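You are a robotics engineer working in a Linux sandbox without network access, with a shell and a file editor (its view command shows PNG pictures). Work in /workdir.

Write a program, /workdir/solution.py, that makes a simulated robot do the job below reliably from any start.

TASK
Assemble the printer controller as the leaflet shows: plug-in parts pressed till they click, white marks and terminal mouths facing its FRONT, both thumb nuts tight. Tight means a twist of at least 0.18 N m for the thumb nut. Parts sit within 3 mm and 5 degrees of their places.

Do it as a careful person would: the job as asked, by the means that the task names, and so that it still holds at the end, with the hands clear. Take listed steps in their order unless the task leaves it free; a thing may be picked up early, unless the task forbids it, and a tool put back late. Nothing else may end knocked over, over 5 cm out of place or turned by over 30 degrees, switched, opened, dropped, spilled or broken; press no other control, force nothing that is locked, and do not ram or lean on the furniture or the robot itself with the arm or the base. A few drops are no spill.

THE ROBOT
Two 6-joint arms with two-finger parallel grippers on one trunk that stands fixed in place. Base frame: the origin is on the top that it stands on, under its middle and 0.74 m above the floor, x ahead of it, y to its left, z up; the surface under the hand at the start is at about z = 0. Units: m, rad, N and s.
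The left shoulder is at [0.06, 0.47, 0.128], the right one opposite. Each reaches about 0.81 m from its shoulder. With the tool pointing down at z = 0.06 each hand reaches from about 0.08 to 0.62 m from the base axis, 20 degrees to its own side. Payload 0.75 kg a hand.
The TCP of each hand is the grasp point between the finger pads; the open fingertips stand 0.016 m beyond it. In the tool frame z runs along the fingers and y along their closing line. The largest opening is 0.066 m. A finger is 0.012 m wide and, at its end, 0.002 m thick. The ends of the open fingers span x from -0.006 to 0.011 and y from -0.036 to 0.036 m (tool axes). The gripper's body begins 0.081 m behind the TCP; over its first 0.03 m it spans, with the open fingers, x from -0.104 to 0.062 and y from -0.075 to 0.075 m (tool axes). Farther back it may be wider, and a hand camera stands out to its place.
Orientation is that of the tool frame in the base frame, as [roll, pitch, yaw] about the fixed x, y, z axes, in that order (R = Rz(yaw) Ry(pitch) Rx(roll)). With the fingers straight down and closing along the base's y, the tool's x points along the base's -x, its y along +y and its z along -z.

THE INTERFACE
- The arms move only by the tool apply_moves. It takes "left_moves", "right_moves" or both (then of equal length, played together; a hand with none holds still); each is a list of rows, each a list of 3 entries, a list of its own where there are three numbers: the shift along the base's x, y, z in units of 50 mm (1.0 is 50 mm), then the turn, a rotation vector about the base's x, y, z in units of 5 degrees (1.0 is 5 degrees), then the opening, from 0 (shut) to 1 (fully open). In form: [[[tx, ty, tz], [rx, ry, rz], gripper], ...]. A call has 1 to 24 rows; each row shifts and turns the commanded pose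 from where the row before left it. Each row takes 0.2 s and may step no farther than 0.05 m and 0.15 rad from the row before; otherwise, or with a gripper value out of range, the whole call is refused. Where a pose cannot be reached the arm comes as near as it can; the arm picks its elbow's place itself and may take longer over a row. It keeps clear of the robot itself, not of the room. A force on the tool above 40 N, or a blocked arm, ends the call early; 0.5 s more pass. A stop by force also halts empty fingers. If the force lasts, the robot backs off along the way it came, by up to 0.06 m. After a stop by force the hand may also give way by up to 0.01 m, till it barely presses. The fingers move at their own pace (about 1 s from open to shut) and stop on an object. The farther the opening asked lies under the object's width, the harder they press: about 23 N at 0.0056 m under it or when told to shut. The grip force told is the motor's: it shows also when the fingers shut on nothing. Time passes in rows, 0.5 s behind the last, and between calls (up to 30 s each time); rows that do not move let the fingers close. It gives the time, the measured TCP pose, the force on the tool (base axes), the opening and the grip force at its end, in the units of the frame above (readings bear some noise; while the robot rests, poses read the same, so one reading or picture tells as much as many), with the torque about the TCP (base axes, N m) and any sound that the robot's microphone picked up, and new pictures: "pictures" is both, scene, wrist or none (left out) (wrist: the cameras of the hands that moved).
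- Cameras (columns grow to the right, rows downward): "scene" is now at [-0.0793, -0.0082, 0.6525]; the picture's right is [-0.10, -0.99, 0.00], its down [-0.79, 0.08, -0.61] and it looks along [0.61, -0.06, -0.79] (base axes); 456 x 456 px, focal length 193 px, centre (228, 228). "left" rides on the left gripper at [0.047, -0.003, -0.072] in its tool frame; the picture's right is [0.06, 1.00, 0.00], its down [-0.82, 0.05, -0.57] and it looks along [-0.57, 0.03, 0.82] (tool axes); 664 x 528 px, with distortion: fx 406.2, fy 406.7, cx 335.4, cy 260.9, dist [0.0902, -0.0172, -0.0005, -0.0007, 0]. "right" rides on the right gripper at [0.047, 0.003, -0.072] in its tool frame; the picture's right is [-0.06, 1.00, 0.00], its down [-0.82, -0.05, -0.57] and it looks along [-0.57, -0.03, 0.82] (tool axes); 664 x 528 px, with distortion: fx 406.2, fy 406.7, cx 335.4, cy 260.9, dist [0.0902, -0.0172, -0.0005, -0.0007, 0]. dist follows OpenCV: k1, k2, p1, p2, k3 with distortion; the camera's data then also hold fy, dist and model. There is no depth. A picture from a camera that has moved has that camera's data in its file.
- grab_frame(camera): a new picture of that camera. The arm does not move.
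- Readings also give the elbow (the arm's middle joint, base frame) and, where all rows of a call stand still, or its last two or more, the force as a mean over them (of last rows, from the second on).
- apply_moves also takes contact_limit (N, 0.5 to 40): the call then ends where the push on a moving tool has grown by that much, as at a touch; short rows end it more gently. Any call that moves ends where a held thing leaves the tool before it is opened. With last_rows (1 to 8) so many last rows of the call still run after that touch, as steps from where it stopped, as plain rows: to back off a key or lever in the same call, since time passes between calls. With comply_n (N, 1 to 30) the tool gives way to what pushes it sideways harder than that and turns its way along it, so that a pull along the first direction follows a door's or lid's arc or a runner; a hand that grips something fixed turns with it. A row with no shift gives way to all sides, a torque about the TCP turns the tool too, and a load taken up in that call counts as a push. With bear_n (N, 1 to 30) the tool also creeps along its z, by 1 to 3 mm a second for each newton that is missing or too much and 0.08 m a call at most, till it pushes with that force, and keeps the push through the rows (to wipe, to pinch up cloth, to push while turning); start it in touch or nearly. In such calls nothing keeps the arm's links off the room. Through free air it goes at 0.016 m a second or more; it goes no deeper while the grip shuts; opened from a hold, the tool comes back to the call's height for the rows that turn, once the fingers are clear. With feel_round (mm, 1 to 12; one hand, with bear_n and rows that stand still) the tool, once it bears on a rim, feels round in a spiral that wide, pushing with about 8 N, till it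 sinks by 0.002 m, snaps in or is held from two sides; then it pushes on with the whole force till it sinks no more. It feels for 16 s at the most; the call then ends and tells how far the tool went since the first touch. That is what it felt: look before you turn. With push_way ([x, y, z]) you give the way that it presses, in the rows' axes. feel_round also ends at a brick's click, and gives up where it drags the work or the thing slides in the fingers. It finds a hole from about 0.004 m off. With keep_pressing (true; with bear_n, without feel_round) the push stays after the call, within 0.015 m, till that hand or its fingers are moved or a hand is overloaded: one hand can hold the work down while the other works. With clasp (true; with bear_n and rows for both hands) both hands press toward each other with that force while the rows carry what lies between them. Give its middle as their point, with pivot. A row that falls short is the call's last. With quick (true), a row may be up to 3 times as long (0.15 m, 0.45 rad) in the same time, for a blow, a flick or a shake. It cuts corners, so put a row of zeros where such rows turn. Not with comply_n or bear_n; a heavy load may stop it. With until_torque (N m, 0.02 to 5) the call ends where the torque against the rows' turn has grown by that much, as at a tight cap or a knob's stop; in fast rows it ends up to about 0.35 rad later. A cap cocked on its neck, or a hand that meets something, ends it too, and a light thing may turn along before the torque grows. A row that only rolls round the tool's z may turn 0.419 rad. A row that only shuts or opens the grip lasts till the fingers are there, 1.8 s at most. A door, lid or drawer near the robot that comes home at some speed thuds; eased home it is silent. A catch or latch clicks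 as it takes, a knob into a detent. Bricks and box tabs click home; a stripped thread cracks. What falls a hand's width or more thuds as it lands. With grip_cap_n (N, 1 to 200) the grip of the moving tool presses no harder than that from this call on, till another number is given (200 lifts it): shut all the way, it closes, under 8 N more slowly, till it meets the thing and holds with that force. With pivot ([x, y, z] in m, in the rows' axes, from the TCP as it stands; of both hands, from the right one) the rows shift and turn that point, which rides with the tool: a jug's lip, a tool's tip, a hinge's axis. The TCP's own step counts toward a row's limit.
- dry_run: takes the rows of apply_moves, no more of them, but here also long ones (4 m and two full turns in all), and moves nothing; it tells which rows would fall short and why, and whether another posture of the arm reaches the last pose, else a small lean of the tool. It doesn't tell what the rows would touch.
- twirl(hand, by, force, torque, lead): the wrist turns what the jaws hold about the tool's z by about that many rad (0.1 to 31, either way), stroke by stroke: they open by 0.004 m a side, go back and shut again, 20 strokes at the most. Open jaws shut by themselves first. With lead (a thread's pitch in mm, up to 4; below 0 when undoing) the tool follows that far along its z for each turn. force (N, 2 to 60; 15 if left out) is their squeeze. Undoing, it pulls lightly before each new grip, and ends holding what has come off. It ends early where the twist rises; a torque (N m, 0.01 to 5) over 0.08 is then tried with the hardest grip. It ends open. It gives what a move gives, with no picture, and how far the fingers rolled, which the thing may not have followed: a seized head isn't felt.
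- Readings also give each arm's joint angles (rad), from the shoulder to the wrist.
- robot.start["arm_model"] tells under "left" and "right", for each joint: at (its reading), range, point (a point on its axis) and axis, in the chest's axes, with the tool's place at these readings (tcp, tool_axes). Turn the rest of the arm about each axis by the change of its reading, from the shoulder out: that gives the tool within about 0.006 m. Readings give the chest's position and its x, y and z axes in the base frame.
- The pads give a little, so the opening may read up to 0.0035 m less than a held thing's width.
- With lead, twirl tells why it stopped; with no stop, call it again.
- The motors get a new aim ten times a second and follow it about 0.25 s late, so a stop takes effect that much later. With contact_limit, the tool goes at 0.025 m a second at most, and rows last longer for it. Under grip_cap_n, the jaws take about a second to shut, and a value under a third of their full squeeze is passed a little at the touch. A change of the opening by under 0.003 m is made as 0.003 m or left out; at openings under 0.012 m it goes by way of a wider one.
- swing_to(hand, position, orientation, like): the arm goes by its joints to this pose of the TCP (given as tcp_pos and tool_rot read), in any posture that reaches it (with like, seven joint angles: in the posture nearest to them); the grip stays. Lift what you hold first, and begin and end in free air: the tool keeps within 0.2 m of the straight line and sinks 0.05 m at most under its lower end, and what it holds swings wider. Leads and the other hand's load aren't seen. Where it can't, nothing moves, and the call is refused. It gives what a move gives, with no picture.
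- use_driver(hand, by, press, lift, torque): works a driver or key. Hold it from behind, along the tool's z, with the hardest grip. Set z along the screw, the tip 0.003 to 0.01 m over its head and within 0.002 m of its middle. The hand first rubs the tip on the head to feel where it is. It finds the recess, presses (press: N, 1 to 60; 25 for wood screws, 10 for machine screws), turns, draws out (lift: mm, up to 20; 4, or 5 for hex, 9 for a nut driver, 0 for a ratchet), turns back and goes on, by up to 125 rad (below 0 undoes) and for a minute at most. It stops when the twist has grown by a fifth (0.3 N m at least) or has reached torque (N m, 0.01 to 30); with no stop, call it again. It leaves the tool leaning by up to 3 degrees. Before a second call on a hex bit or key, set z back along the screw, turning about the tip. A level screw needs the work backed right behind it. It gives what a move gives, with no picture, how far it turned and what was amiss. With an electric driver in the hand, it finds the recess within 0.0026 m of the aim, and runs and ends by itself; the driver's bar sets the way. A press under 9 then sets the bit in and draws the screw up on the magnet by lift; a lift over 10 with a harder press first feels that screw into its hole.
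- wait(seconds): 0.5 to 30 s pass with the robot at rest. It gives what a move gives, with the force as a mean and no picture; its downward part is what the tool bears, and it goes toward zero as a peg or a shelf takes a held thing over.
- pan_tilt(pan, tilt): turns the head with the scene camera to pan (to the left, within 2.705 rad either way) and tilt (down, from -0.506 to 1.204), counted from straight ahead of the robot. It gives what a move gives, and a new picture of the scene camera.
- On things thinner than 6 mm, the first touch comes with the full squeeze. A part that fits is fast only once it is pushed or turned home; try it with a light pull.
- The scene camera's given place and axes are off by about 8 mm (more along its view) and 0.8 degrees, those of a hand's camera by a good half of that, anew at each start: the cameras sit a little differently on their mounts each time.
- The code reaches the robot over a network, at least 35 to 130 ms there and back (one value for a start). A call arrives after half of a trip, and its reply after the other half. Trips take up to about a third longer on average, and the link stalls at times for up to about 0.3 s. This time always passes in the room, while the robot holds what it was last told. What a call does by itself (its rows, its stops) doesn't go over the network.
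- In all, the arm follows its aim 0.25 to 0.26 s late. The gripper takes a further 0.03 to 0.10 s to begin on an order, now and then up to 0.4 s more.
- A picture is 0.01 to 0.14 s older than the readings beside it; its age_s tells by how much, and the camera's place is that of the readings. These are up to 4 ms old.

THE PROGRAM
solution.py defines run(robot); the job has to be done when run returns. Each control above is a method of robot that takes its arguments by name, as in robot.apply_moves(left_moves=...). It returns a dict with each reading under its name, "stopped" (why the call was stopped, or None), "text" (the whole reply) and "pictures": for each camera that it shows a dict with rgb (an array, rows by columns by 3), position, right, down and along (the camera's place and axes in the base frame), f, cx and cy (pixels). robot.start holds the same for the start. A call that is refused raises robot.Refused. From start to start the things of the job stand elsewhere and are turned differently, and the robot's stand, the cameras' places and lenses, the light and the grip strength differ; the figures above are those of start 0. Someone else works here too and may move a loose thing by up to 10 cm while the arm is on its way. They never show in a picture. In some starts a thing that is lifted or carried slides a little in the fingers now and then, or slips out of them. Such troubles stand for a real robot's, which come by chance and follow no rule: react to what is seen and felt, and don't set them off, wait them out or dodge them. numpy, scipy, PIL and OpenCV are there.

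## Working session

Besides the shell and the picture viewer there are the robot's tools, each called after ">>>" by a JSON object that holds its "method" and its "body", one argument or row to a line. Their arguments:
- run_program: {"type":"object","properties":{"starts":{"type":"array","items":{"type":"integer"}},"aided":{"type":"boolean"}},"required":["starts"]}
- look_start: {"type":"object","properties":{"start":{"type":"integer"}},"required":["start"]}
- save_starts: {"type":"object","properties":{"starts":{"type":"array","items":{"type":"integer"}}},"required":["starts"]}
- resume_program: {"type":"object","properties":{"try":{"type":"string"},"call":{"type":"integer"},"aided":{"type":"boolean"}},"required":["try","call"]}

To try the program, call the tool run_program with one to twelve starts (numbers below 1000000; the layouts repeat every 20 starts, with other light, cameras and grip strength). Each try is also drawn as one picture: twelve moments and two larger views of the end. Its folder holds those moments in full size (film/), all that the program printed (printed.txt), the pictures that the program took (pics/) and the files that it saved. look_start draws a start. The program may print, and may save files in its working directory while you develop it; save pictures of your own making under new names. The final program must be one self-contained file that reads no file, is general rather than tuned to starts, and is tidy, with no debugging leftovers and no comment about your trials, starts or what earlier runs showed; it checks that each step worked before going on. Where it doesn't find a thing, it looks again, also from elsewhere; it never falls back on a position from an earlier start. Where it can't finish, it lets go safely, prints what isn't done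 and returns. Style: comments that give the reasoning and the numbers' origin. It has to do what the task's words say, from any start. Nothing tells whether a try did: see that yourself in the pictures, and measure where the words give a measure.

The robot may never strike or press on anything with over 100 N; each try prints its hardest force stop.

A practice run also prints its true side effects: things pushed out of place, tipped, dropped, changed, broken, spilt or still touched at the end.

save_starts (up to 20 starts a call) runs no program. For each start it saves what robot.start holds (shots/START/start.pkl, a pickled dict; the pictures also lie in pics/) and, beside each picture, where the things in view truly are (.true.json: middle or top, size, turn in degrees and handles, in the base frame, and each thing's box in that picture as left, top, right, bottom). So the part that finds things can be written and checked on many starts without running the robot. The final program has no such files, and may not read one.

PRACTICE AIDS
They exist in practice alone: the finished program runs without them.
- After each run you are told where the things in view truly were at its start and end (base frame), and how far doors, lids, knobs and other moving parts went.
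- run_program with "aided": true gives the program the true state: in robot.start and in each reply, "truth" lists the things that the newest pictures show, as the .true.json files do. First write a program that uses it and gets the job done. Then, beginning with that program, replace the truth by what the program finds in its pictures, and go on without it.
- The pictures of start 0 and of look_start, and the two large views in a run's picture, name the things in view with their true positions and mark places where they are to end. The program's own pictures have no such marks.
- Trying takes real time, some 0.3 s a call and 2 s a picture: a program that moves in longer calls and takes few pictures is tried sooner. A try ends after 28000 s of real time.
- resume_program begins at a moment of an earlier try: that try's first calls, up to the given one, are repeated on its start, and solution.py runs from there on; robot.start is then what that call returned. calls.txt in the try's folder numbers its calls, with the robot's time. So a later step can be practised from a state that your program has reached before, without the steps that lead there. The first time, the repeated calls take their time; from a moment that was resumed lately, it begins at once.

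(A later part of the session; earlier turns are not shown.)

View /workdir/pics/a.png

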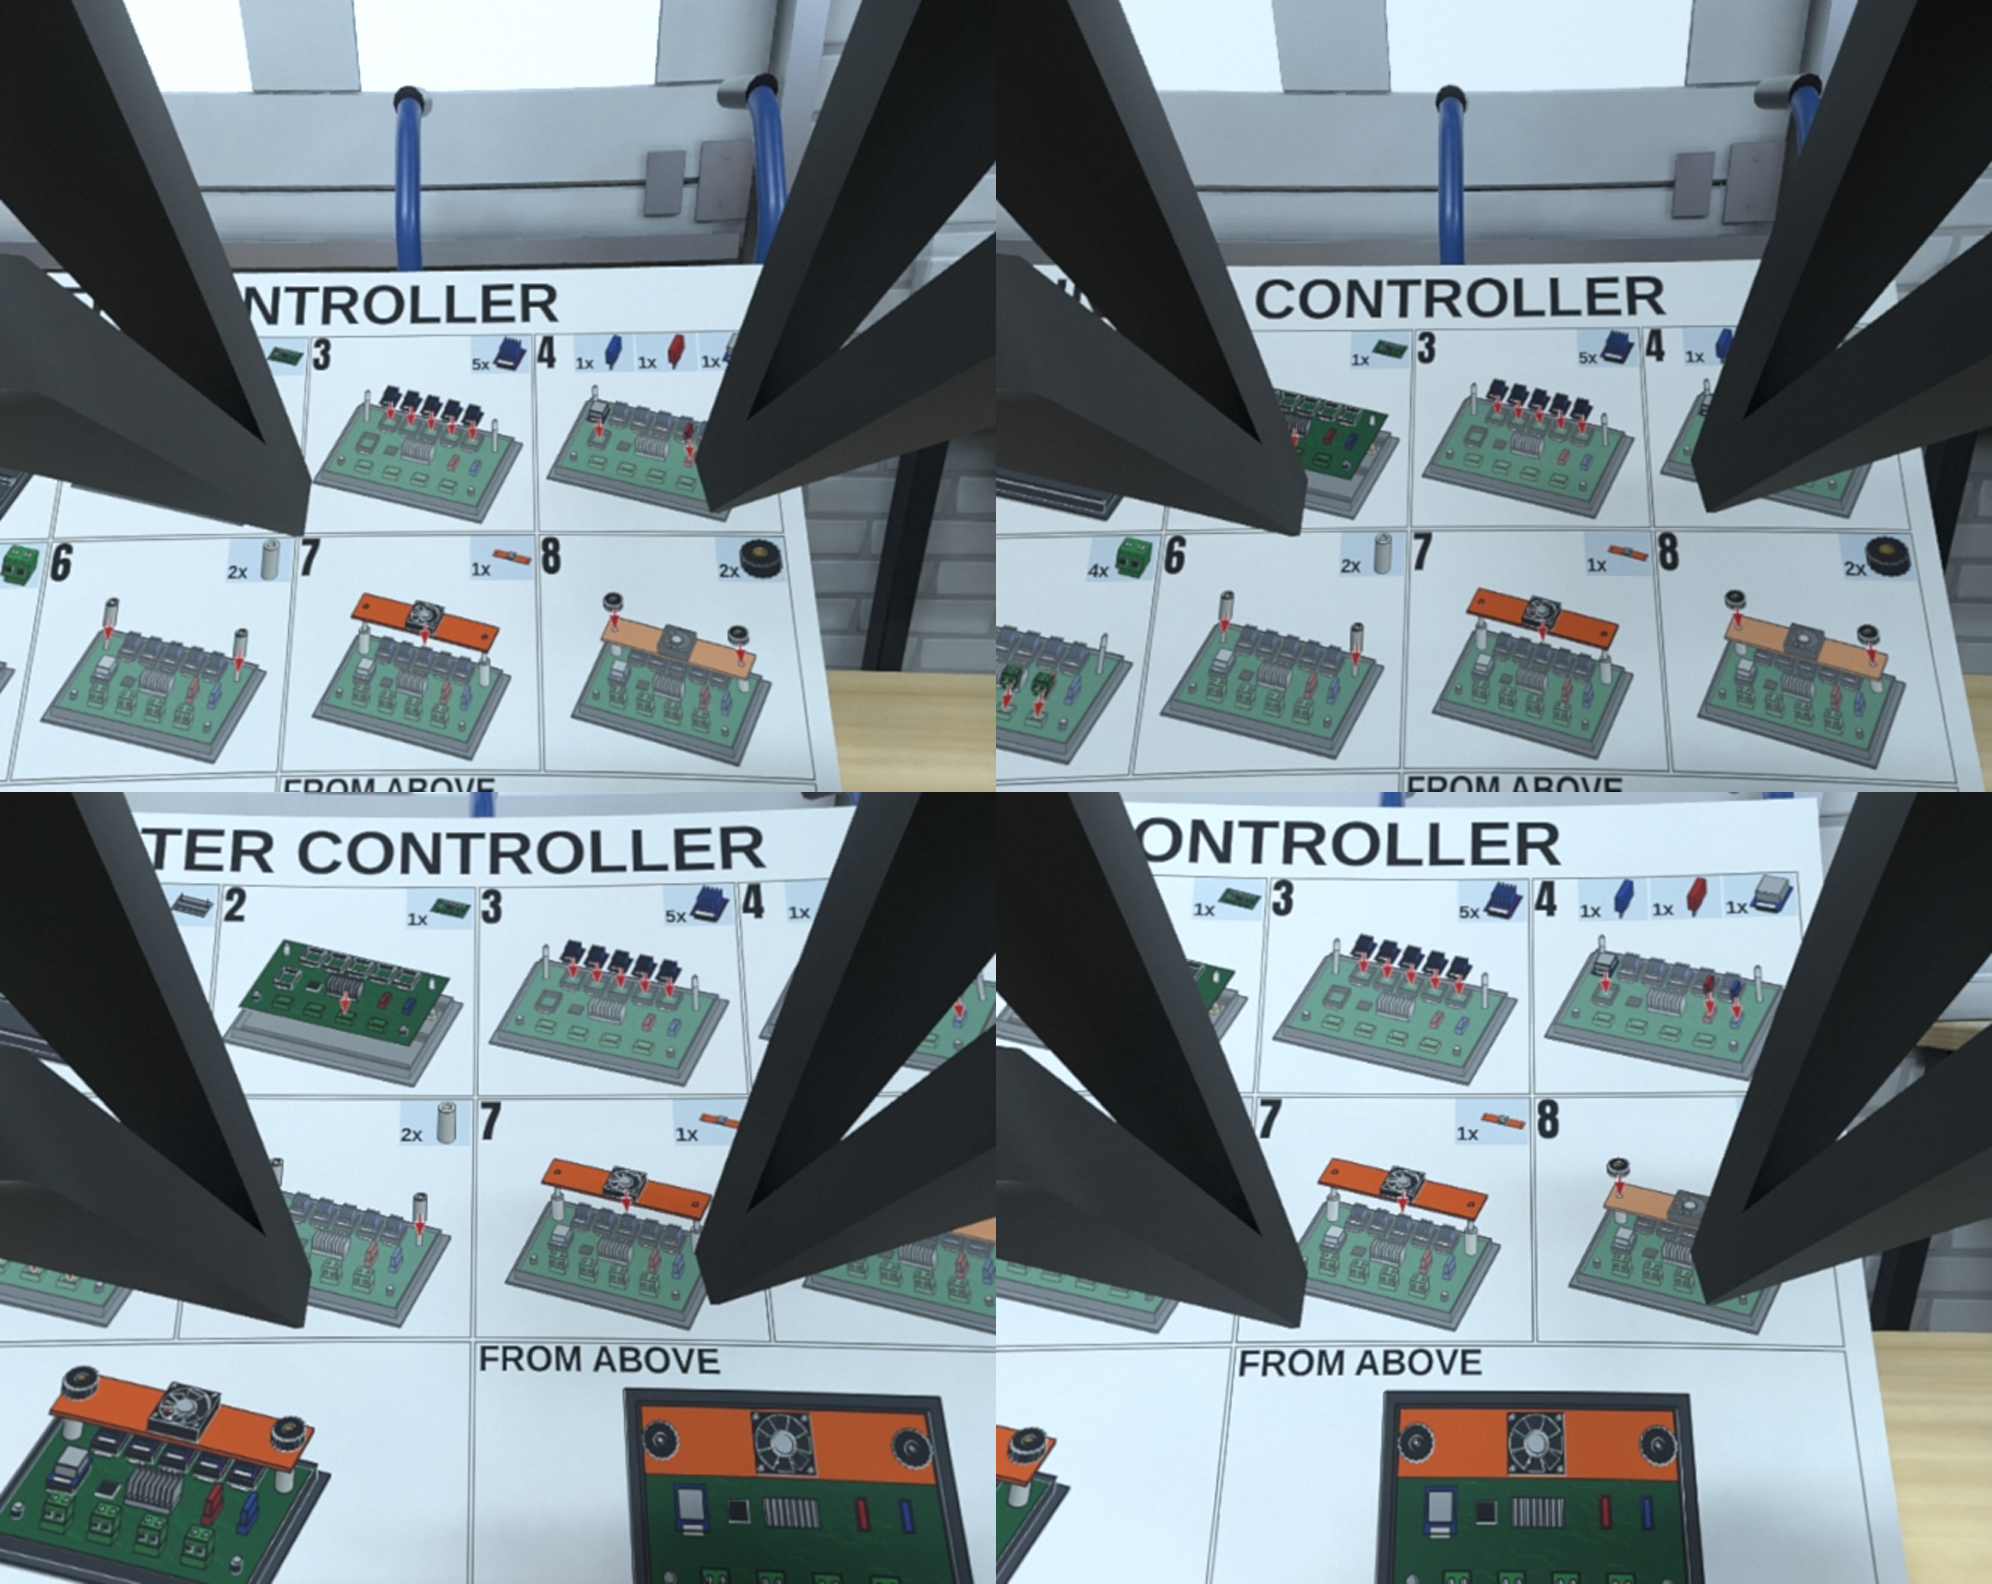

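View /workdir/pics/b.png

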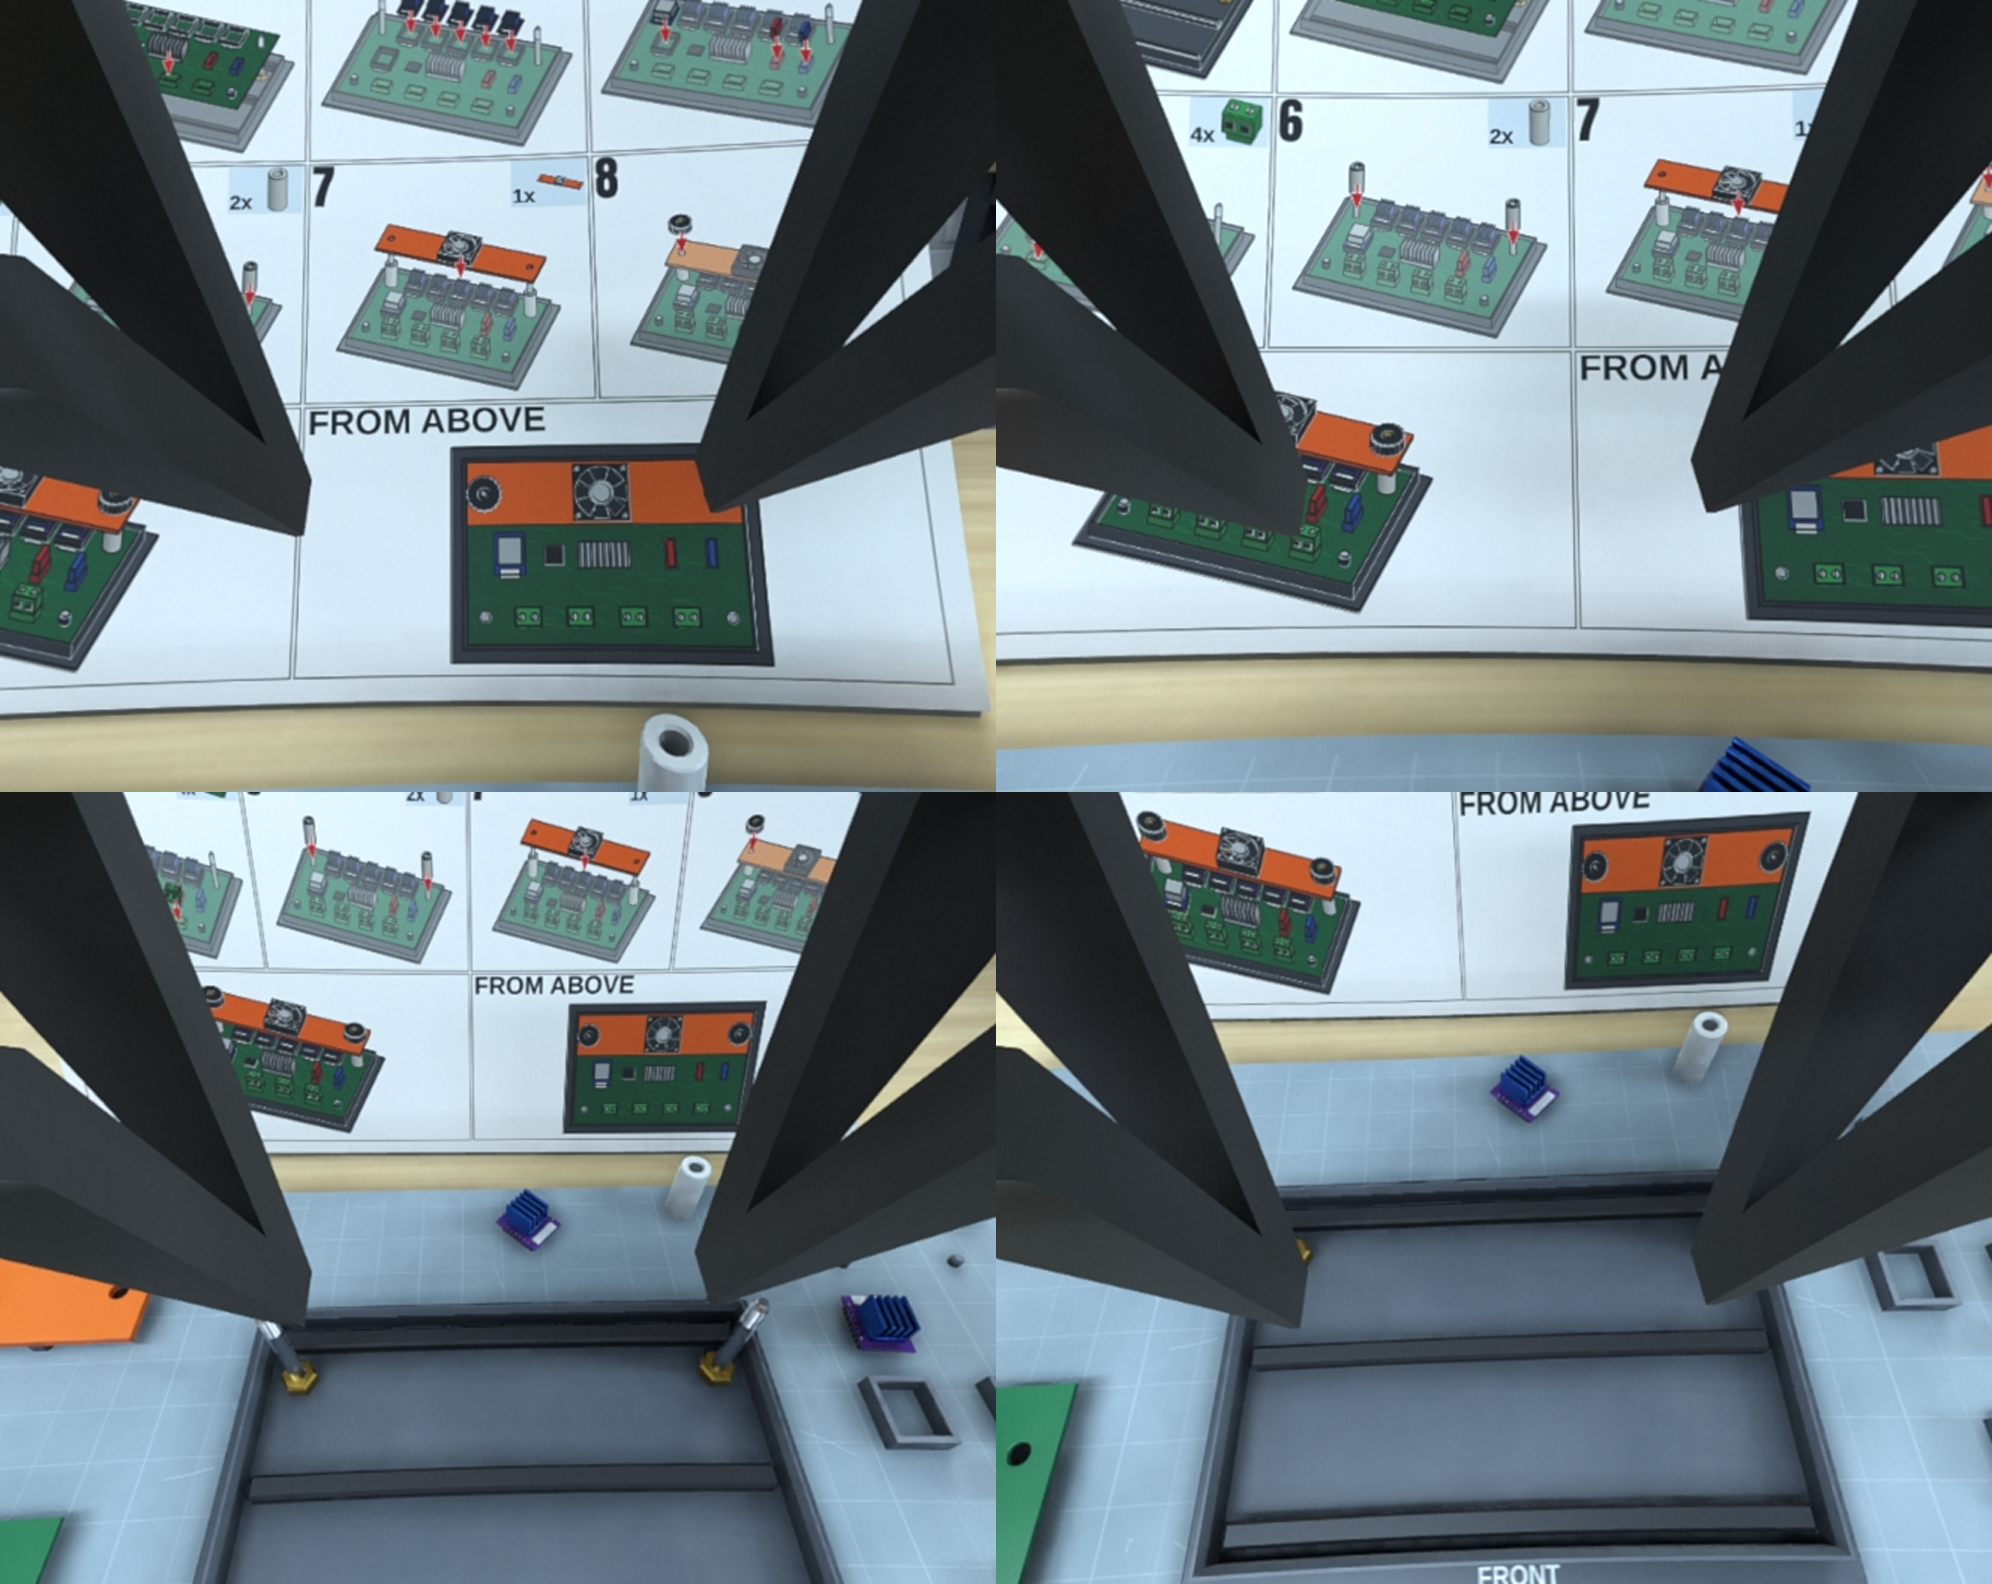

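View /workdir/pics/c.png

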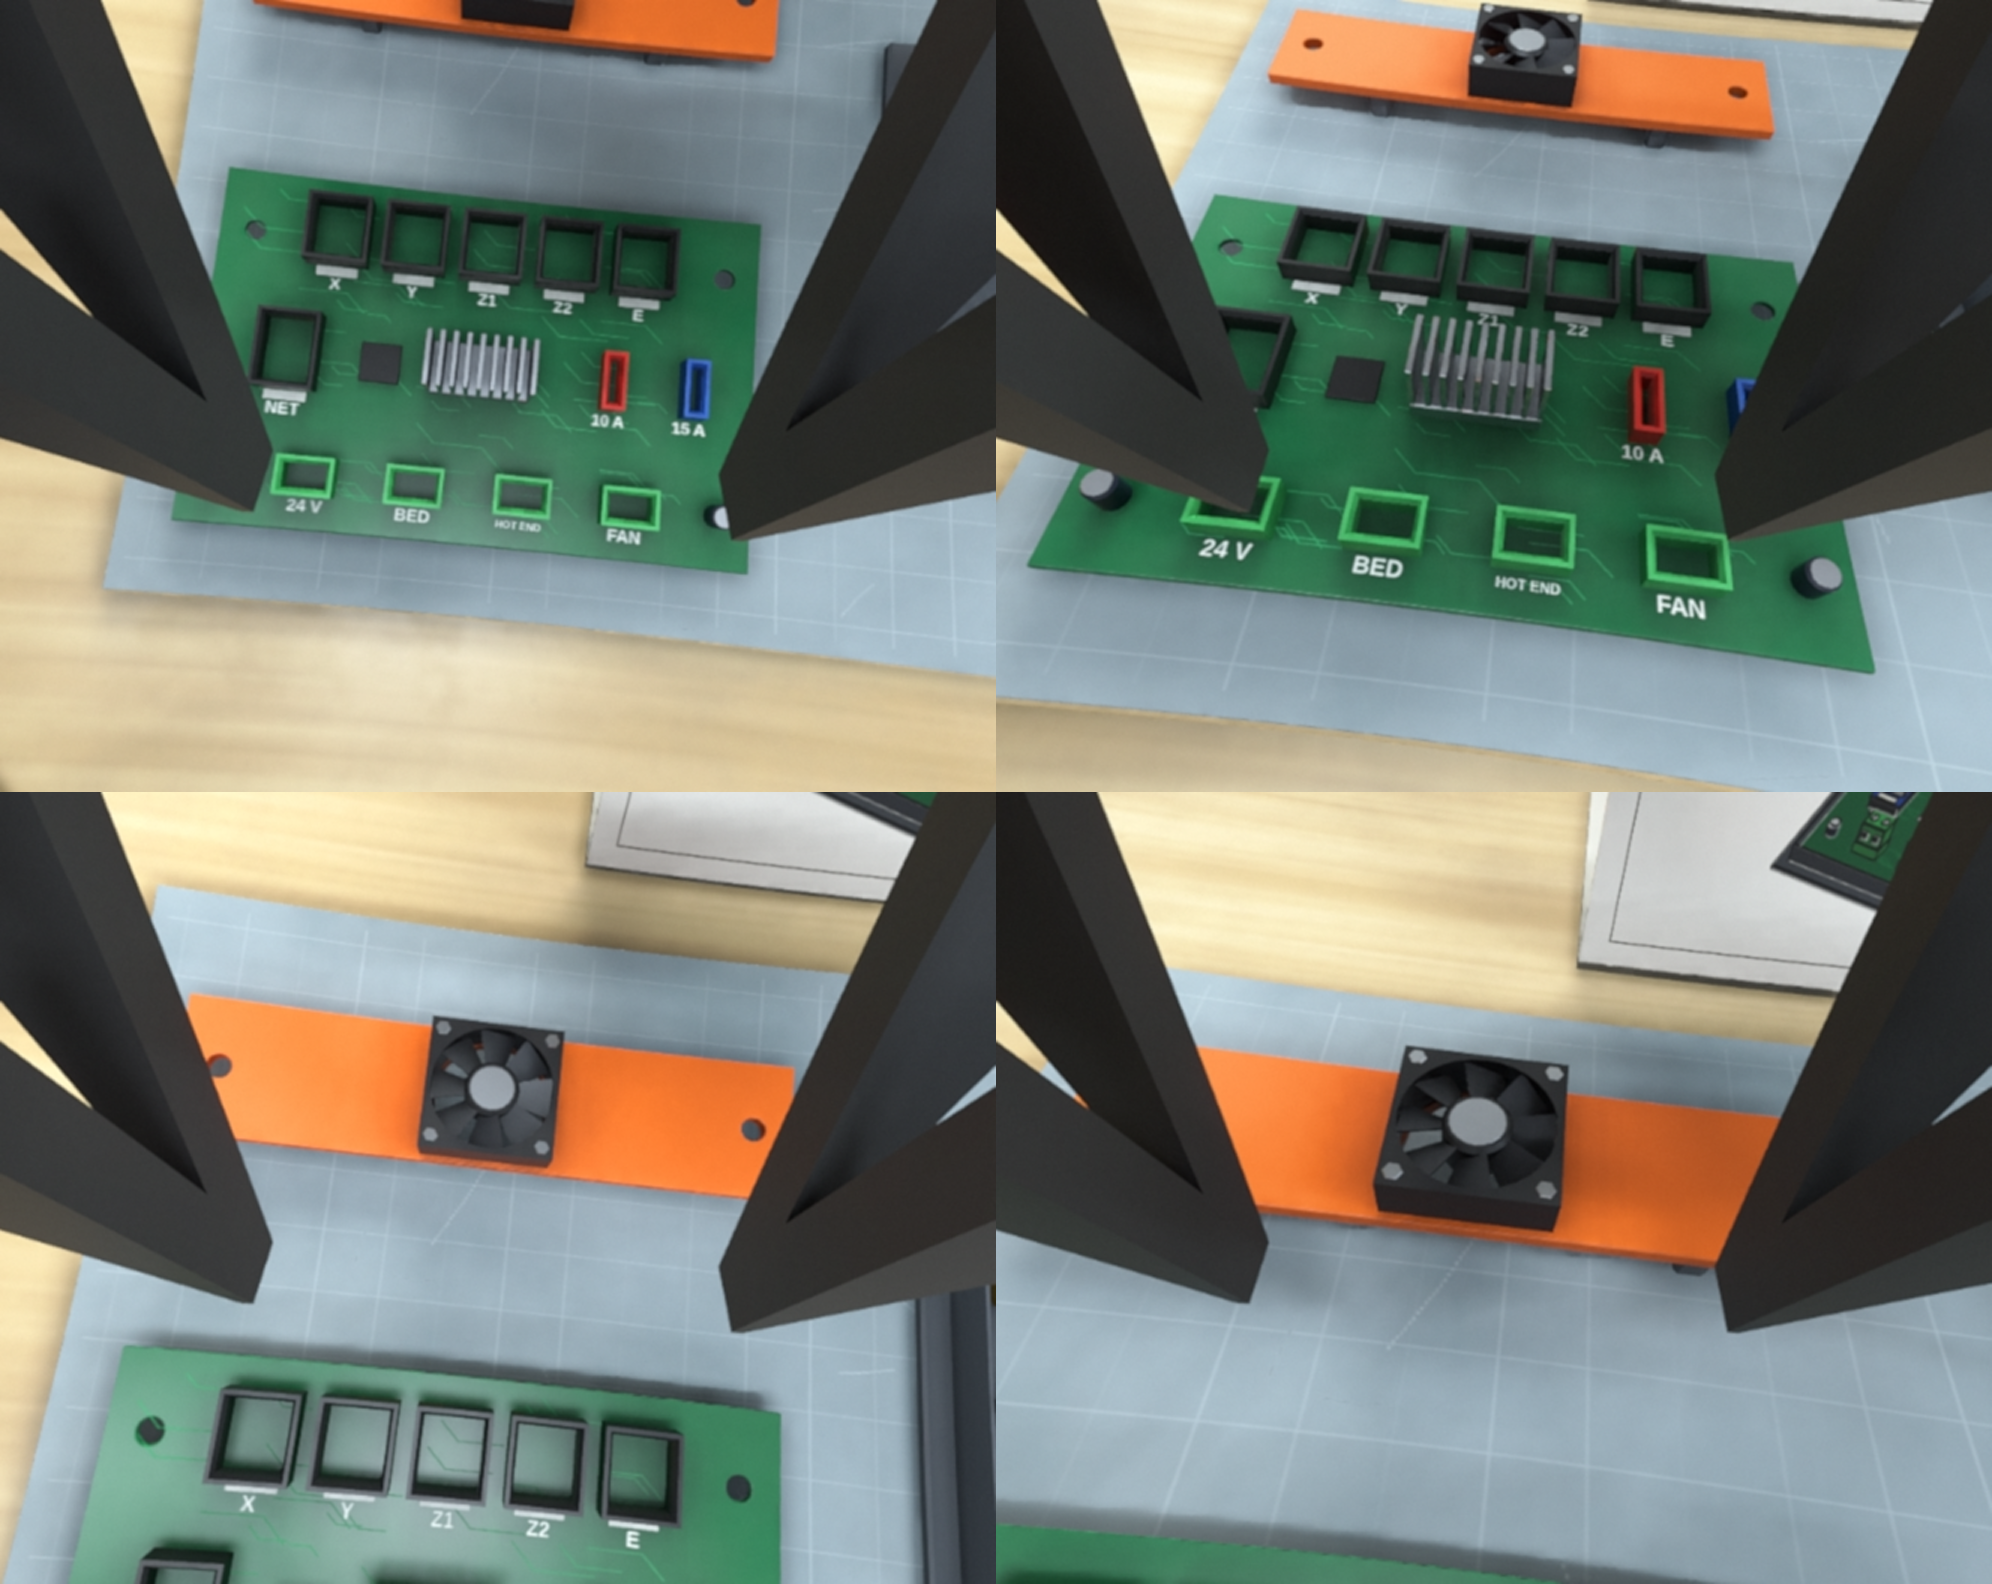

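View /workdir/pics/d.png

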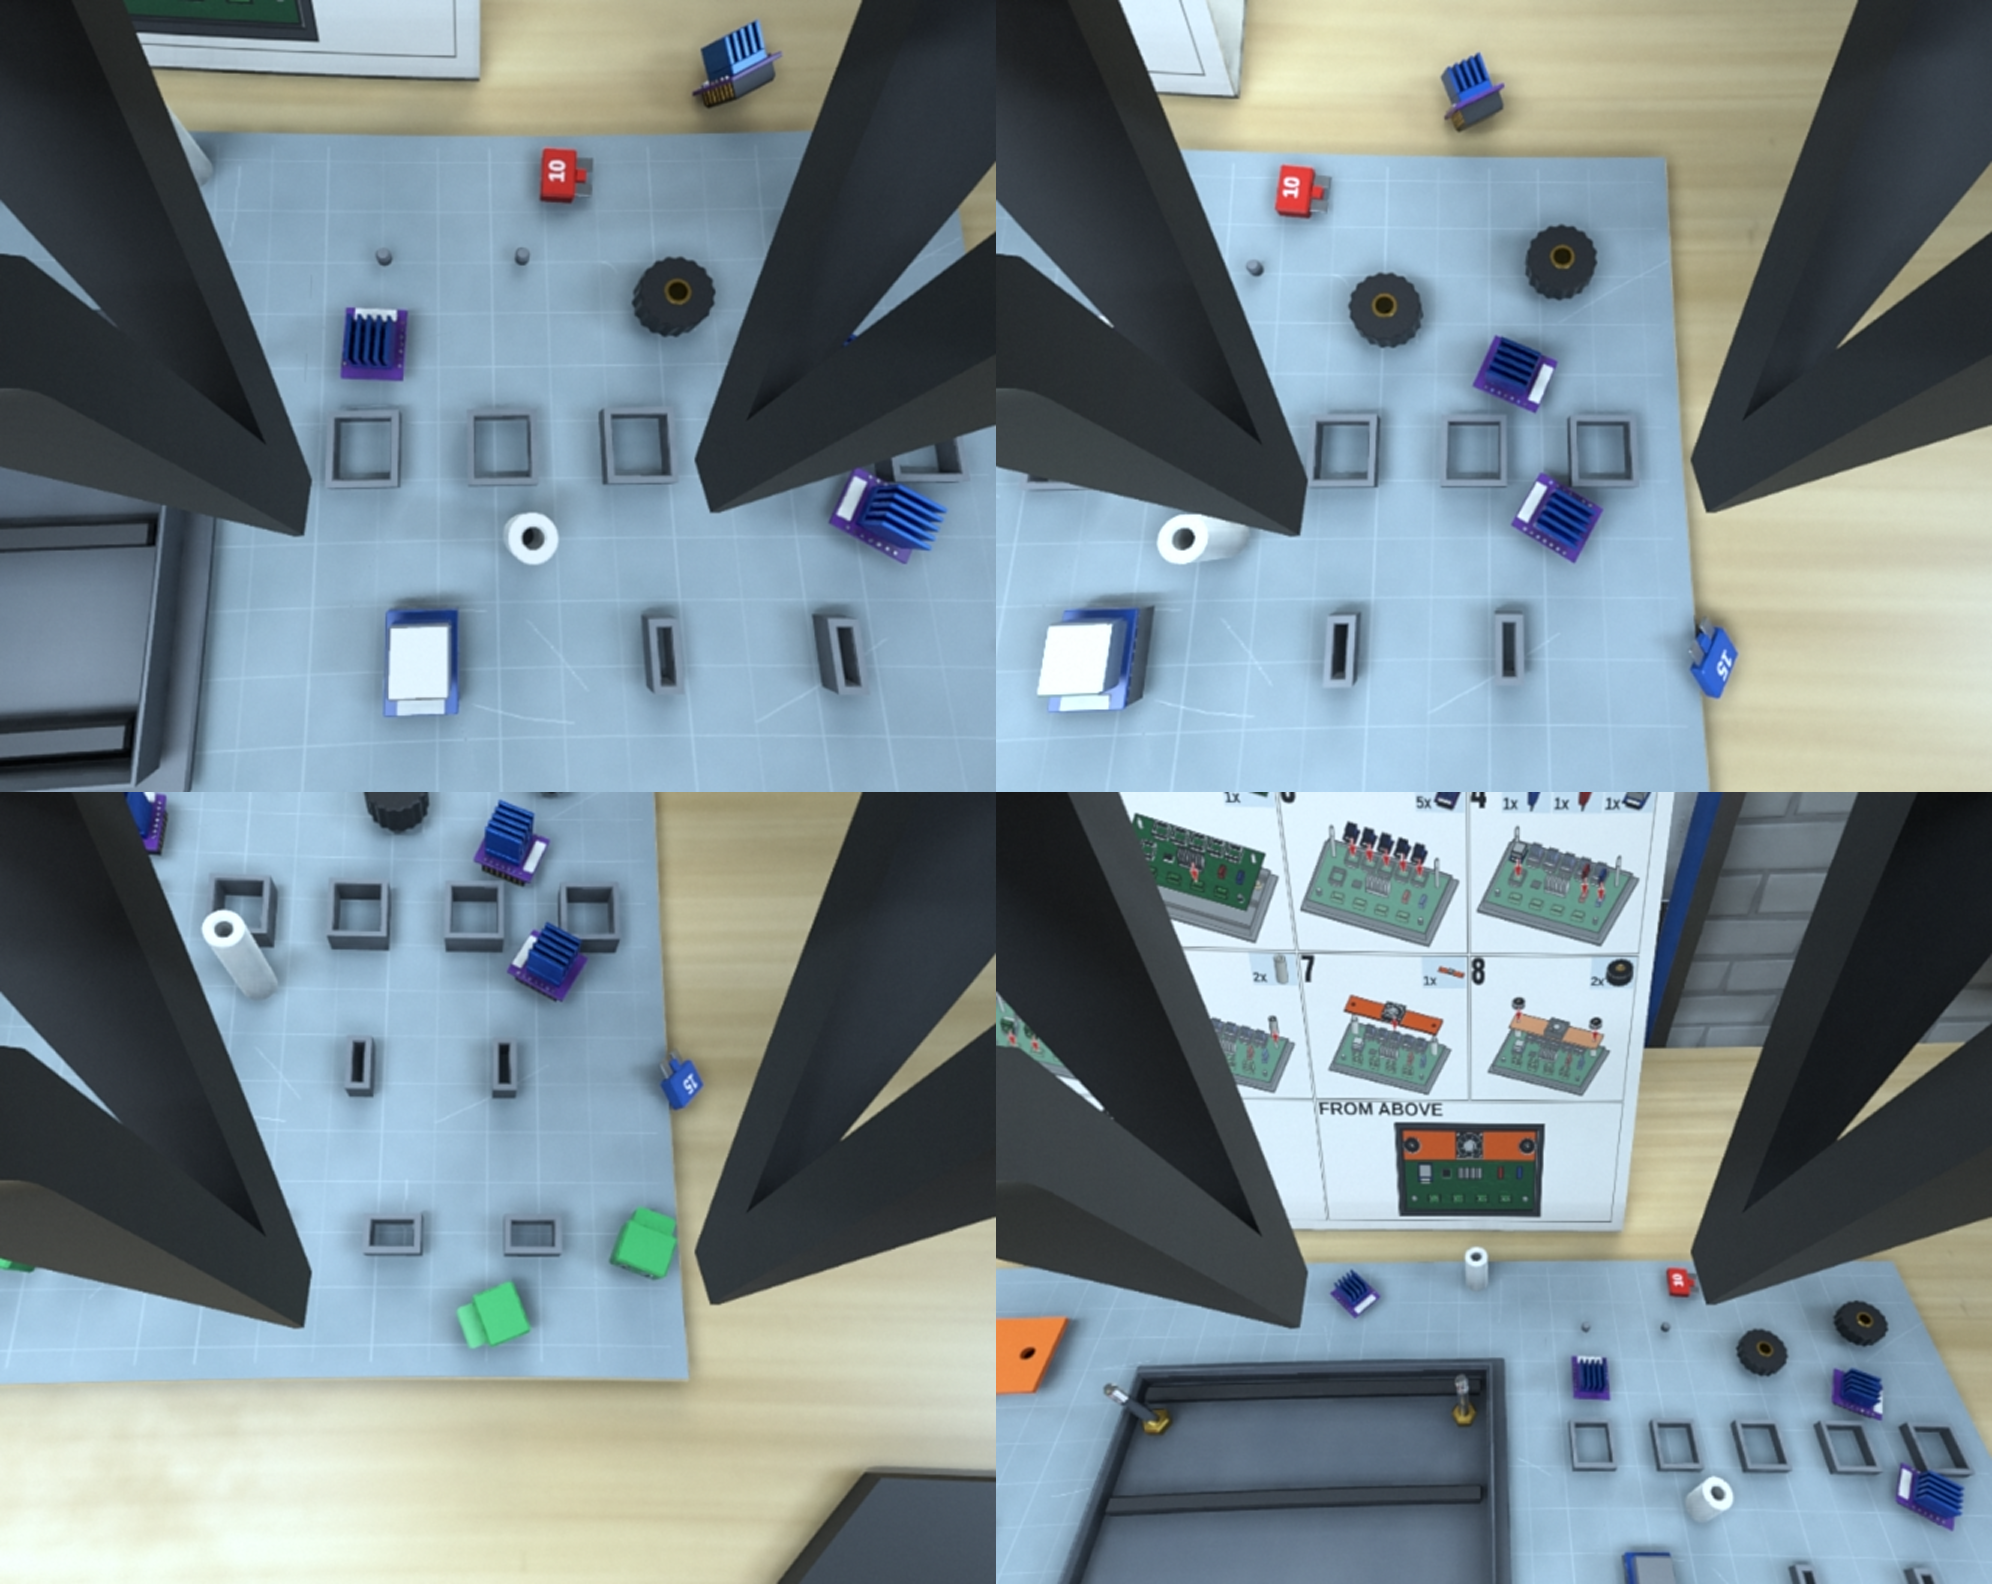

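```bash
cd /workdir
which gcc g++ clang; python3 -c "import torch" ; python3 -c "import numba"; python3 -c "import mujoco"; python3 -c "import matplotlib; print('mpl')"; pip list 2>/dev/null | head -40
python3 - <<'EOF'
import pickle, numpy as np
from scipy.spatial.transform import Rotation as Rot
np.set_printoptions(precision=4, suppress=True)
for s in (0,1,5,13):
  st=pickle.load(open(f'/workdir/shots/{s}/start.pkl','rb'))
  for h in ('left','right'):
    m=st['arm_model'][h]
    at=np.array(m['at']); P=np.array(m['point']); A=np.array(m['axis']); 
    T=np.eye(4); T[:3,:3]=np.array(m['tool_axes']).T; T[:3,3]=m['tcp']
    # bring to zero config
    P=P.copy();A=A.copy()
    for j in range(7):
        if not A[j].any(): continue
        R=Rot.from_rotvec(-at[j]*A[j]/np.linalg.norm(A[j])).as_matrix()
        for k in range(j+1,7):
            P[k]=P[j]+R@(P[k]-P[j]); A[k]=R@A[k]
        T[:3,3]=P[j]+R@(T[:3,3]-P[j]); T[:3,:3]=R@T[:3,:3]
    if s<2: print(s,h); print(np.c_[P,A]); print(T[:3])
EOF
```

```text
0 left
[[ 0.06    0.47   -0.048   0.      0.     -1.    ]
 [ 0.06    0.47    0.     -0.      1.      0.    ]
 [ 0.06    0.47    0.      0.      0.      0.    ]
 [ 0.1195  0.47    0.3    -0.      1.      0.    ]
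 [ 0.1195  0.47    0.5    -0.     -0.     -1.    ]
 [ 0.1195  0.47    0.6    -0.      0.9999 -0.    ]
 [ 0.1194  0.47    0.7047 -0.      0.     -1.0001]]
[[ 1.      0.0007 -0.0008  0.1193]
 [-0.0007  1.     -0.      0.4701]
 [ 0.0008 -0.      1.      0.7997]]
0 right
[[ 0.06   -0.47   -0.048   0.      0.      1.    ]
 [ 0.06   -0.47    0.     -0.0001  1.      0.    ]
 [ 0.06   -0.47    0.      0.      0.      0.    ]
 [ 0.1196 -0.47    0.3    -0.0001  1.      0.    ]
 [ 0.1196 -0.47    0.5001 -0.     -0.0001  1.    ]
 [ 0.1195 -0.47    0.6001 -0.0001  1.      0.0001]
 [ 0.1195 -0.47    0.7049 -0.0001 -0.0001  1.    ]]
[[ 1.     -0.0007 -0.0008  0.1195]
 [ 0.0008  1.     -0.0001 -0.47  ]
 [ 0.0008  0.0002  1.      0.7998]]
1 left
[[ 0.06    0.47   -0.048   0.      0.     -1.    ]
 [ 0.06    0.47   -0.      0.0001  1.      0.    ]
 [ 0.06    0.47   -0.      0.      0.      0.    ]
 [ 0.1195  0.47    0.3     0.0001  1.      0.    ]
 [ 0.1195  0.47    0.5001 -0.0001 -0.     -1.    ]
 [ 0.1195  0.47    0.6     0.      1.     -0.    ]
 [ 0.1195  0.47    0.7048 -0.0001 -0.0001 -1.    ]]
[[ 1.      0.0008 -0.0007  0.1195]
 [-0.0008  1.      0.0001  0.47  ]
 [ 0.0007  0.      1.      0.7998]]
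1 right
[[ 0.06   -0.47   -0.048   0.      0.      1.    ]
 [ 0.06   -0.47   -0.     -0.      1.      0.    ]
 [ 0.06   -0.47   -0.      0.      0.      0.    ]
 [ 0.1196 -0.47    0.3    -0.      1.      0.    ]
 [ 0.1195 -0.47    0.5     0.     -0.0001  1.    ]
 [ 0.1195 -0.4701  0.6    -0.      1.      0.    ]
 [ 0.1196 -0.47    0.7048  0.0001 -0.      1.    ]]
[[ 1.     -0.0008 -0.0007  0.1195]
 [ 0.0009  1.     -0.     -0.47  ]
 [ 0.0007  0.      1.      0.7998]]which: no gcc in (/usr/local/sbin:/usr/local/bin:/usr/sbin:/usr/bin:/sbin:/bin)
which: no g++ in (/usr/local/sbin:/usr/local/bin:/usr/sbin:/usr/bin:/sbin:/bin)
which: no clang in (/usr/local/sbin:/usr/local/bin:/usr/sbin:/usr/bin:/sbin:/bin)
Traceback (most recent call last):
  File "<string>", line 1, in <module>
    import torch
ModuleNotFoundError: No module named 'torch'
Traceback (most recent call last):
  File "<string>", line 1, in <module>
    import numba
ModuleNotFoundError: No module named 'numba'
Traceback (most recent call last):
  File "<string>", line 1, in <module>
    import matplotlib; print('mpl')
    ^^^^^^^^^^^^^^^^^
ModuleNotFoundError: No module named 'matplotlib'
```

```bash
cd /workdir; cat > solution.py <<'EOF'
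import numpy as np, pickle, time, os
from scipy.spatial.transform import Rotation as Rot
np.set_printoptions(precision=2, suppress=True, linewidth=200)
def run(robot):
    last = [robot.start]
    h='right'
    def pose():
        r = last[0]
        return np.array(r[h+'_tcp_pos']), Rot.from_euler('xyz', r[h+'_tool_rot'])
    D = Rot.from_euler('xyz', [np.pi,0,np.pi])
    ref=np.array([0.33,-0.15,0.12])
    def mv(d, w=(0,0,0), n=1, still=0, tag='', **kw):
        rows = [[list(np.array(d,float)/n/50), list(np.array(w,float)/n/5), 1.0]]*n+[[[0,0,0],[0,0,0],1.0]]*still
        t=time.time()
        r = robot.apply_moves(**{h+'_moves': rows}, **kw)
        last[0]=r
        p,R=pose()
        print(tag, np.array(d), np.array(w), '->', (p-ref)*1000, np.degrees((R*D.inv()).as_rotvec()), r[h+'_wrist_force'], r['stopped'], r['clock'], round(time.time()-t,2))
    p,R=pose()
    mv((ref-p)*1000, np.degrees((D*R.inv()).as_rotvec()), n=8)
    for i in range(3): mv([0,0,0], tag='zero')
    r=robot.wait(seconds=2); last[0]=r; print((pose()[0]-ref)*1000)
    for ax in range(3):
        for s in (1,-1):
            for i in range(7):
                d=np.zeros(3); d[ax]=s*1.0
                mv(d)
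    for i in range(4): mv([0,0,0],[0,0,0.5])
    for i in range(4): mv([0,0,0],[0,0.5,0])
    mv([0,0,-30],n=3); mv([0,0,30],n=3); mv([0,0,-30],n=10); mv([0,0,30],n=10)
EOF
```

```text
(no output)
```

>>> {"method": "run_program", "body": {
  "starts": [1]
}}

```text
start 1: the program ran to its end; ended at 56 s after 59 calls; force stops 0; side effects: none; picture: runs/004_start1/film.png
truly, at the start (base frame, m): controller chassis middle [0.345, 0.0, 0.042], turned -90.0 degrees; main board middle [0.278, 0.25, 0.031], turned -90.0 degrees; bridge pillar middle [0.341, -0.208, 0.026], turned -90.0 degrees; fan bridge middle [0.425, 0.25, 0.027], turned -90.0 degrees; motor driver middle [0.461, -0.013, 0.02], turned -44.0 degrees; motor driver middle [0.406, -0.158, 0.02], turned 87.0 degrees; motor driver middle [0.398, -0.308, 0.02], turned -23.0 degrees; motor driver middle [0.347, -0.322, 0.02], turned 150.0 degrees; motor driver middle [0.514, -0.291, 0.013], turned 118.0 degrees; network module middle [0.305, -0.175, 0.021], turned -90.0 degrees; flat fuse middle [0.471, -0.227, 0.012], turned -94.0 degrees; flat fuse middle [0.303, -0.373, 0.01], turned -90.0 degrees; terminal block middle [0.211, -0.3, 0.016], turned 21.0 degrees; terminal block middle [0.05, -0.299, 0.007], turned 94.0 degrees; terminal block middle [0.238, -0.355, 0.016], turned -111.0 degrees; thumb nut middle [0.421, -0.261, 0.017], turned -180.0 degrees
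truly, at the end (base frame, m): controller chassis middle [0.345, 0.0, 0.042], turned -90.0 degrees; main board middle [0.278, 0.25, 0.031], turned -90.0 degrees; bridge pillar middle [0.341, -0.208, 0.026], turned -90.0 degrees; bridge pillar middle [0.473, -0.091, 0.026], turned -154.0 degrees; fan bridge middle [0.425, 0.25, 0.027], turned -90.0 degrees; motor driver middle [0.461, -0.013, 0.02], turned -44.0 degrees; motor driver middle [0.406, -0.158, 0.02], turned 87.0 degrees; motor driver middle [0.398, -0.308, 0.02], turned -23.0 degrees; motor driver middle [0.347, -0.322, 0.02], turned 150.0 degrees; network module middle [0.305, -0.175, 0.021], turned -90.0 degrees; flat fuse middle [0.471, -0.227, 0.012], turned -94.0 degrees; terminal block middle [0.211, -0.3, 0.016], turned 21.0 degrees; terminal block middle [0.05, -0.299, 0.007], turned 94.0 degrees; terminal block middle [0.238, -0.355, 0.016], turned -111.0 degrees; thumb nut middle [0.421, -0.261, 0.017], turned -180.0 degrees; controller kit board middle [0.34, 0.0, 0.01], turned -90.0 degrees
 [-0.49  0.29  0.04] [6.0, 6.3, 2.2] None 29.9 0.59
 [0. 0. 1.] [0 0 0] -> [-1.6 -0.5 -5.1] [-0.49  0.29  0.04] [5.3, 7.3, 1.0] None 30.7 0.68
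 [0. 0. 1.] [0 0 0] -> [-1.7 -0.6 -5.1] [-0.49  0.29  0.04] [5.2, 7.0, 1.0] None 31.6 0.59
 [0. 0. 1.] [0 0 0] -> [-2.1 -1.  -5.1] [-0.72  0.4   0.04] [1.3, 1.3, -3.6] None 32.5 0.53
 [0. 0. 1.] [0 0 0] -> [-2.4 -1.  -4.8] [-0.72  0.4   0.04] [3.1, 4.1, -2.0] None 33.3 0.46
 [0. 0. 1.] [0 0 0] -> [-2.8 -1.4 -4.7] [-0.84  0.52  0.04] [2.6, 2.5, -2.8] None 34.1 0.49
 [0. 0. 1.] [0 0 0] -> [-3.  -2.  -4.6] [-1.01  0.57 -0.03] [0.9, 1.2, -3.3] None 34.9 0.48
 [0. 0. 1.] [0 0 0] -> [-3.6 -2.5 -3.9] [-1.12  0.8  -0.03] [-0.3, -1.6, -5.9] None 35.7 0.48
 [ 0.  0. -1.] [0 0 0] -> [-3.5 -2.4 -3.7] [-1.12  0.69 -0.03] [1.7, 0.4, -3.6] None 36.5 0.64
 [ 0.  0. -1.] [0 0 0] -> [-3.4 -2.4 -3.5] [-1.12  0.69 -0.03] [0.8, 1.8, -2.8] None 37.3 0.51
 [ 0.  0. -1.] [0 0 0] -> [-3.  -2.2 -3.3] [-1.01  0.57  0.04] [2.2, 2.4, -0.4] None 38.1 0.49
 [ 0.  0. -1.] [0 0 0] -> [-2.5 -1.7 -3.2] [-0.78  0.46 -0.03] [3.7, 4.2, 0.2] None 38.9 0.5
 [ 0.  0. -1.] [0 0 0] -> [-2.3 -1.1 -3.2] [-0.72  0.4   0.04] [4.3, 4.7, 1.3] None 39.7 0.55
 [ 0.  0. -1.] [0 0 0] -> [-1.8 -0.6 -3.3] [-0.49  0.23  0.03] [5.2, 5.4, 2.1] None 40.5 0.53
 [ 0.  0. -1.] [0 0 0] -> [-1.4 -0.4 -3.4] [-0.44  0.11  0.03] [3.9, 4.5, 1.9] None 41.4 0.53
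 [0 0 0] [0.  0.  0.5] -> [-1.  -0.2 -4.1] [-0.32 -0.    0.21] [5.1, 6.2, 1.6] None 42.2 0.66
 [0 0 0] [0.  0.  0.5] -> [-1.4 -0.2 -4.3] [-0.32  0.11  0.78] [1.3, 2.4, 0.5] None 43.0 0.51
 [0 0 0] [0.  0.  0.5] -> [-2.  -0.9 -4.3] [-0.49  0.17  1.41] [3.4, 4.5, 0.7] None 43.9 0.56
 [0 0 0] [0.  0.  0.5] -> [-1.4 -0.5 -4.4] [-0.44  0.11  1.7 ] [6.3, 7.2, 1.7] None 44.7 0.52
 [0 0 0] [0.  0.5 0. ] -> [-1.7 -0.4 -4.4] [-0.32  0.11  2.1 ] [2.3, 3.1, 0.0] None 45.5 0.52
 [0 0 0] [0.  0.5 0. ] -> [-3.3 -2.5 -4.3] [-0.74  0.79  2.1 ] [-3.3, -3.7, -2.3] None 46.3 0.49
 [0 0 0] [0.  0.5 0. ] -> [-3.  -3.1 -3.1] [-0.63  1.31  2.1 ] [-6.8, -6.6, -3.2] None 47.1 0.51
 [0 0 0] [0.  0.5 0. ] -> [-4.  -3.2 -2.7] [-0.53  1.71  2.22] [-6.6, -8.7, -2.8] None 47.9 0.68
 [  0   0 -30] [0 0 0] -> [ -1.5  -0.7 -26.7] [-0.06  1.32  2.21] [1.6, 1.5, 3.6] None 49.1 0.81
 [ 0  0 30] [0 0 0] -> [ -4.1  -4.  -13.1] [-1.52  2.66  2.25] [-0.1, -0.5, -5.0] None 50.4 0.83
 [  0   0 -30] [0 0 0] -> [ -0.8  -0.6 -27. ] [0.01 1.32 2.21] [2.0, 1.6, 4.4] None 53.0 1.7
 [ 0  0 30] [0 0 0] -> [ -3.5  -3.8 -13. ] [-1.46  2.67  2.24] [-0.2, 0.1, -7.1] None 55.6 1.82
```

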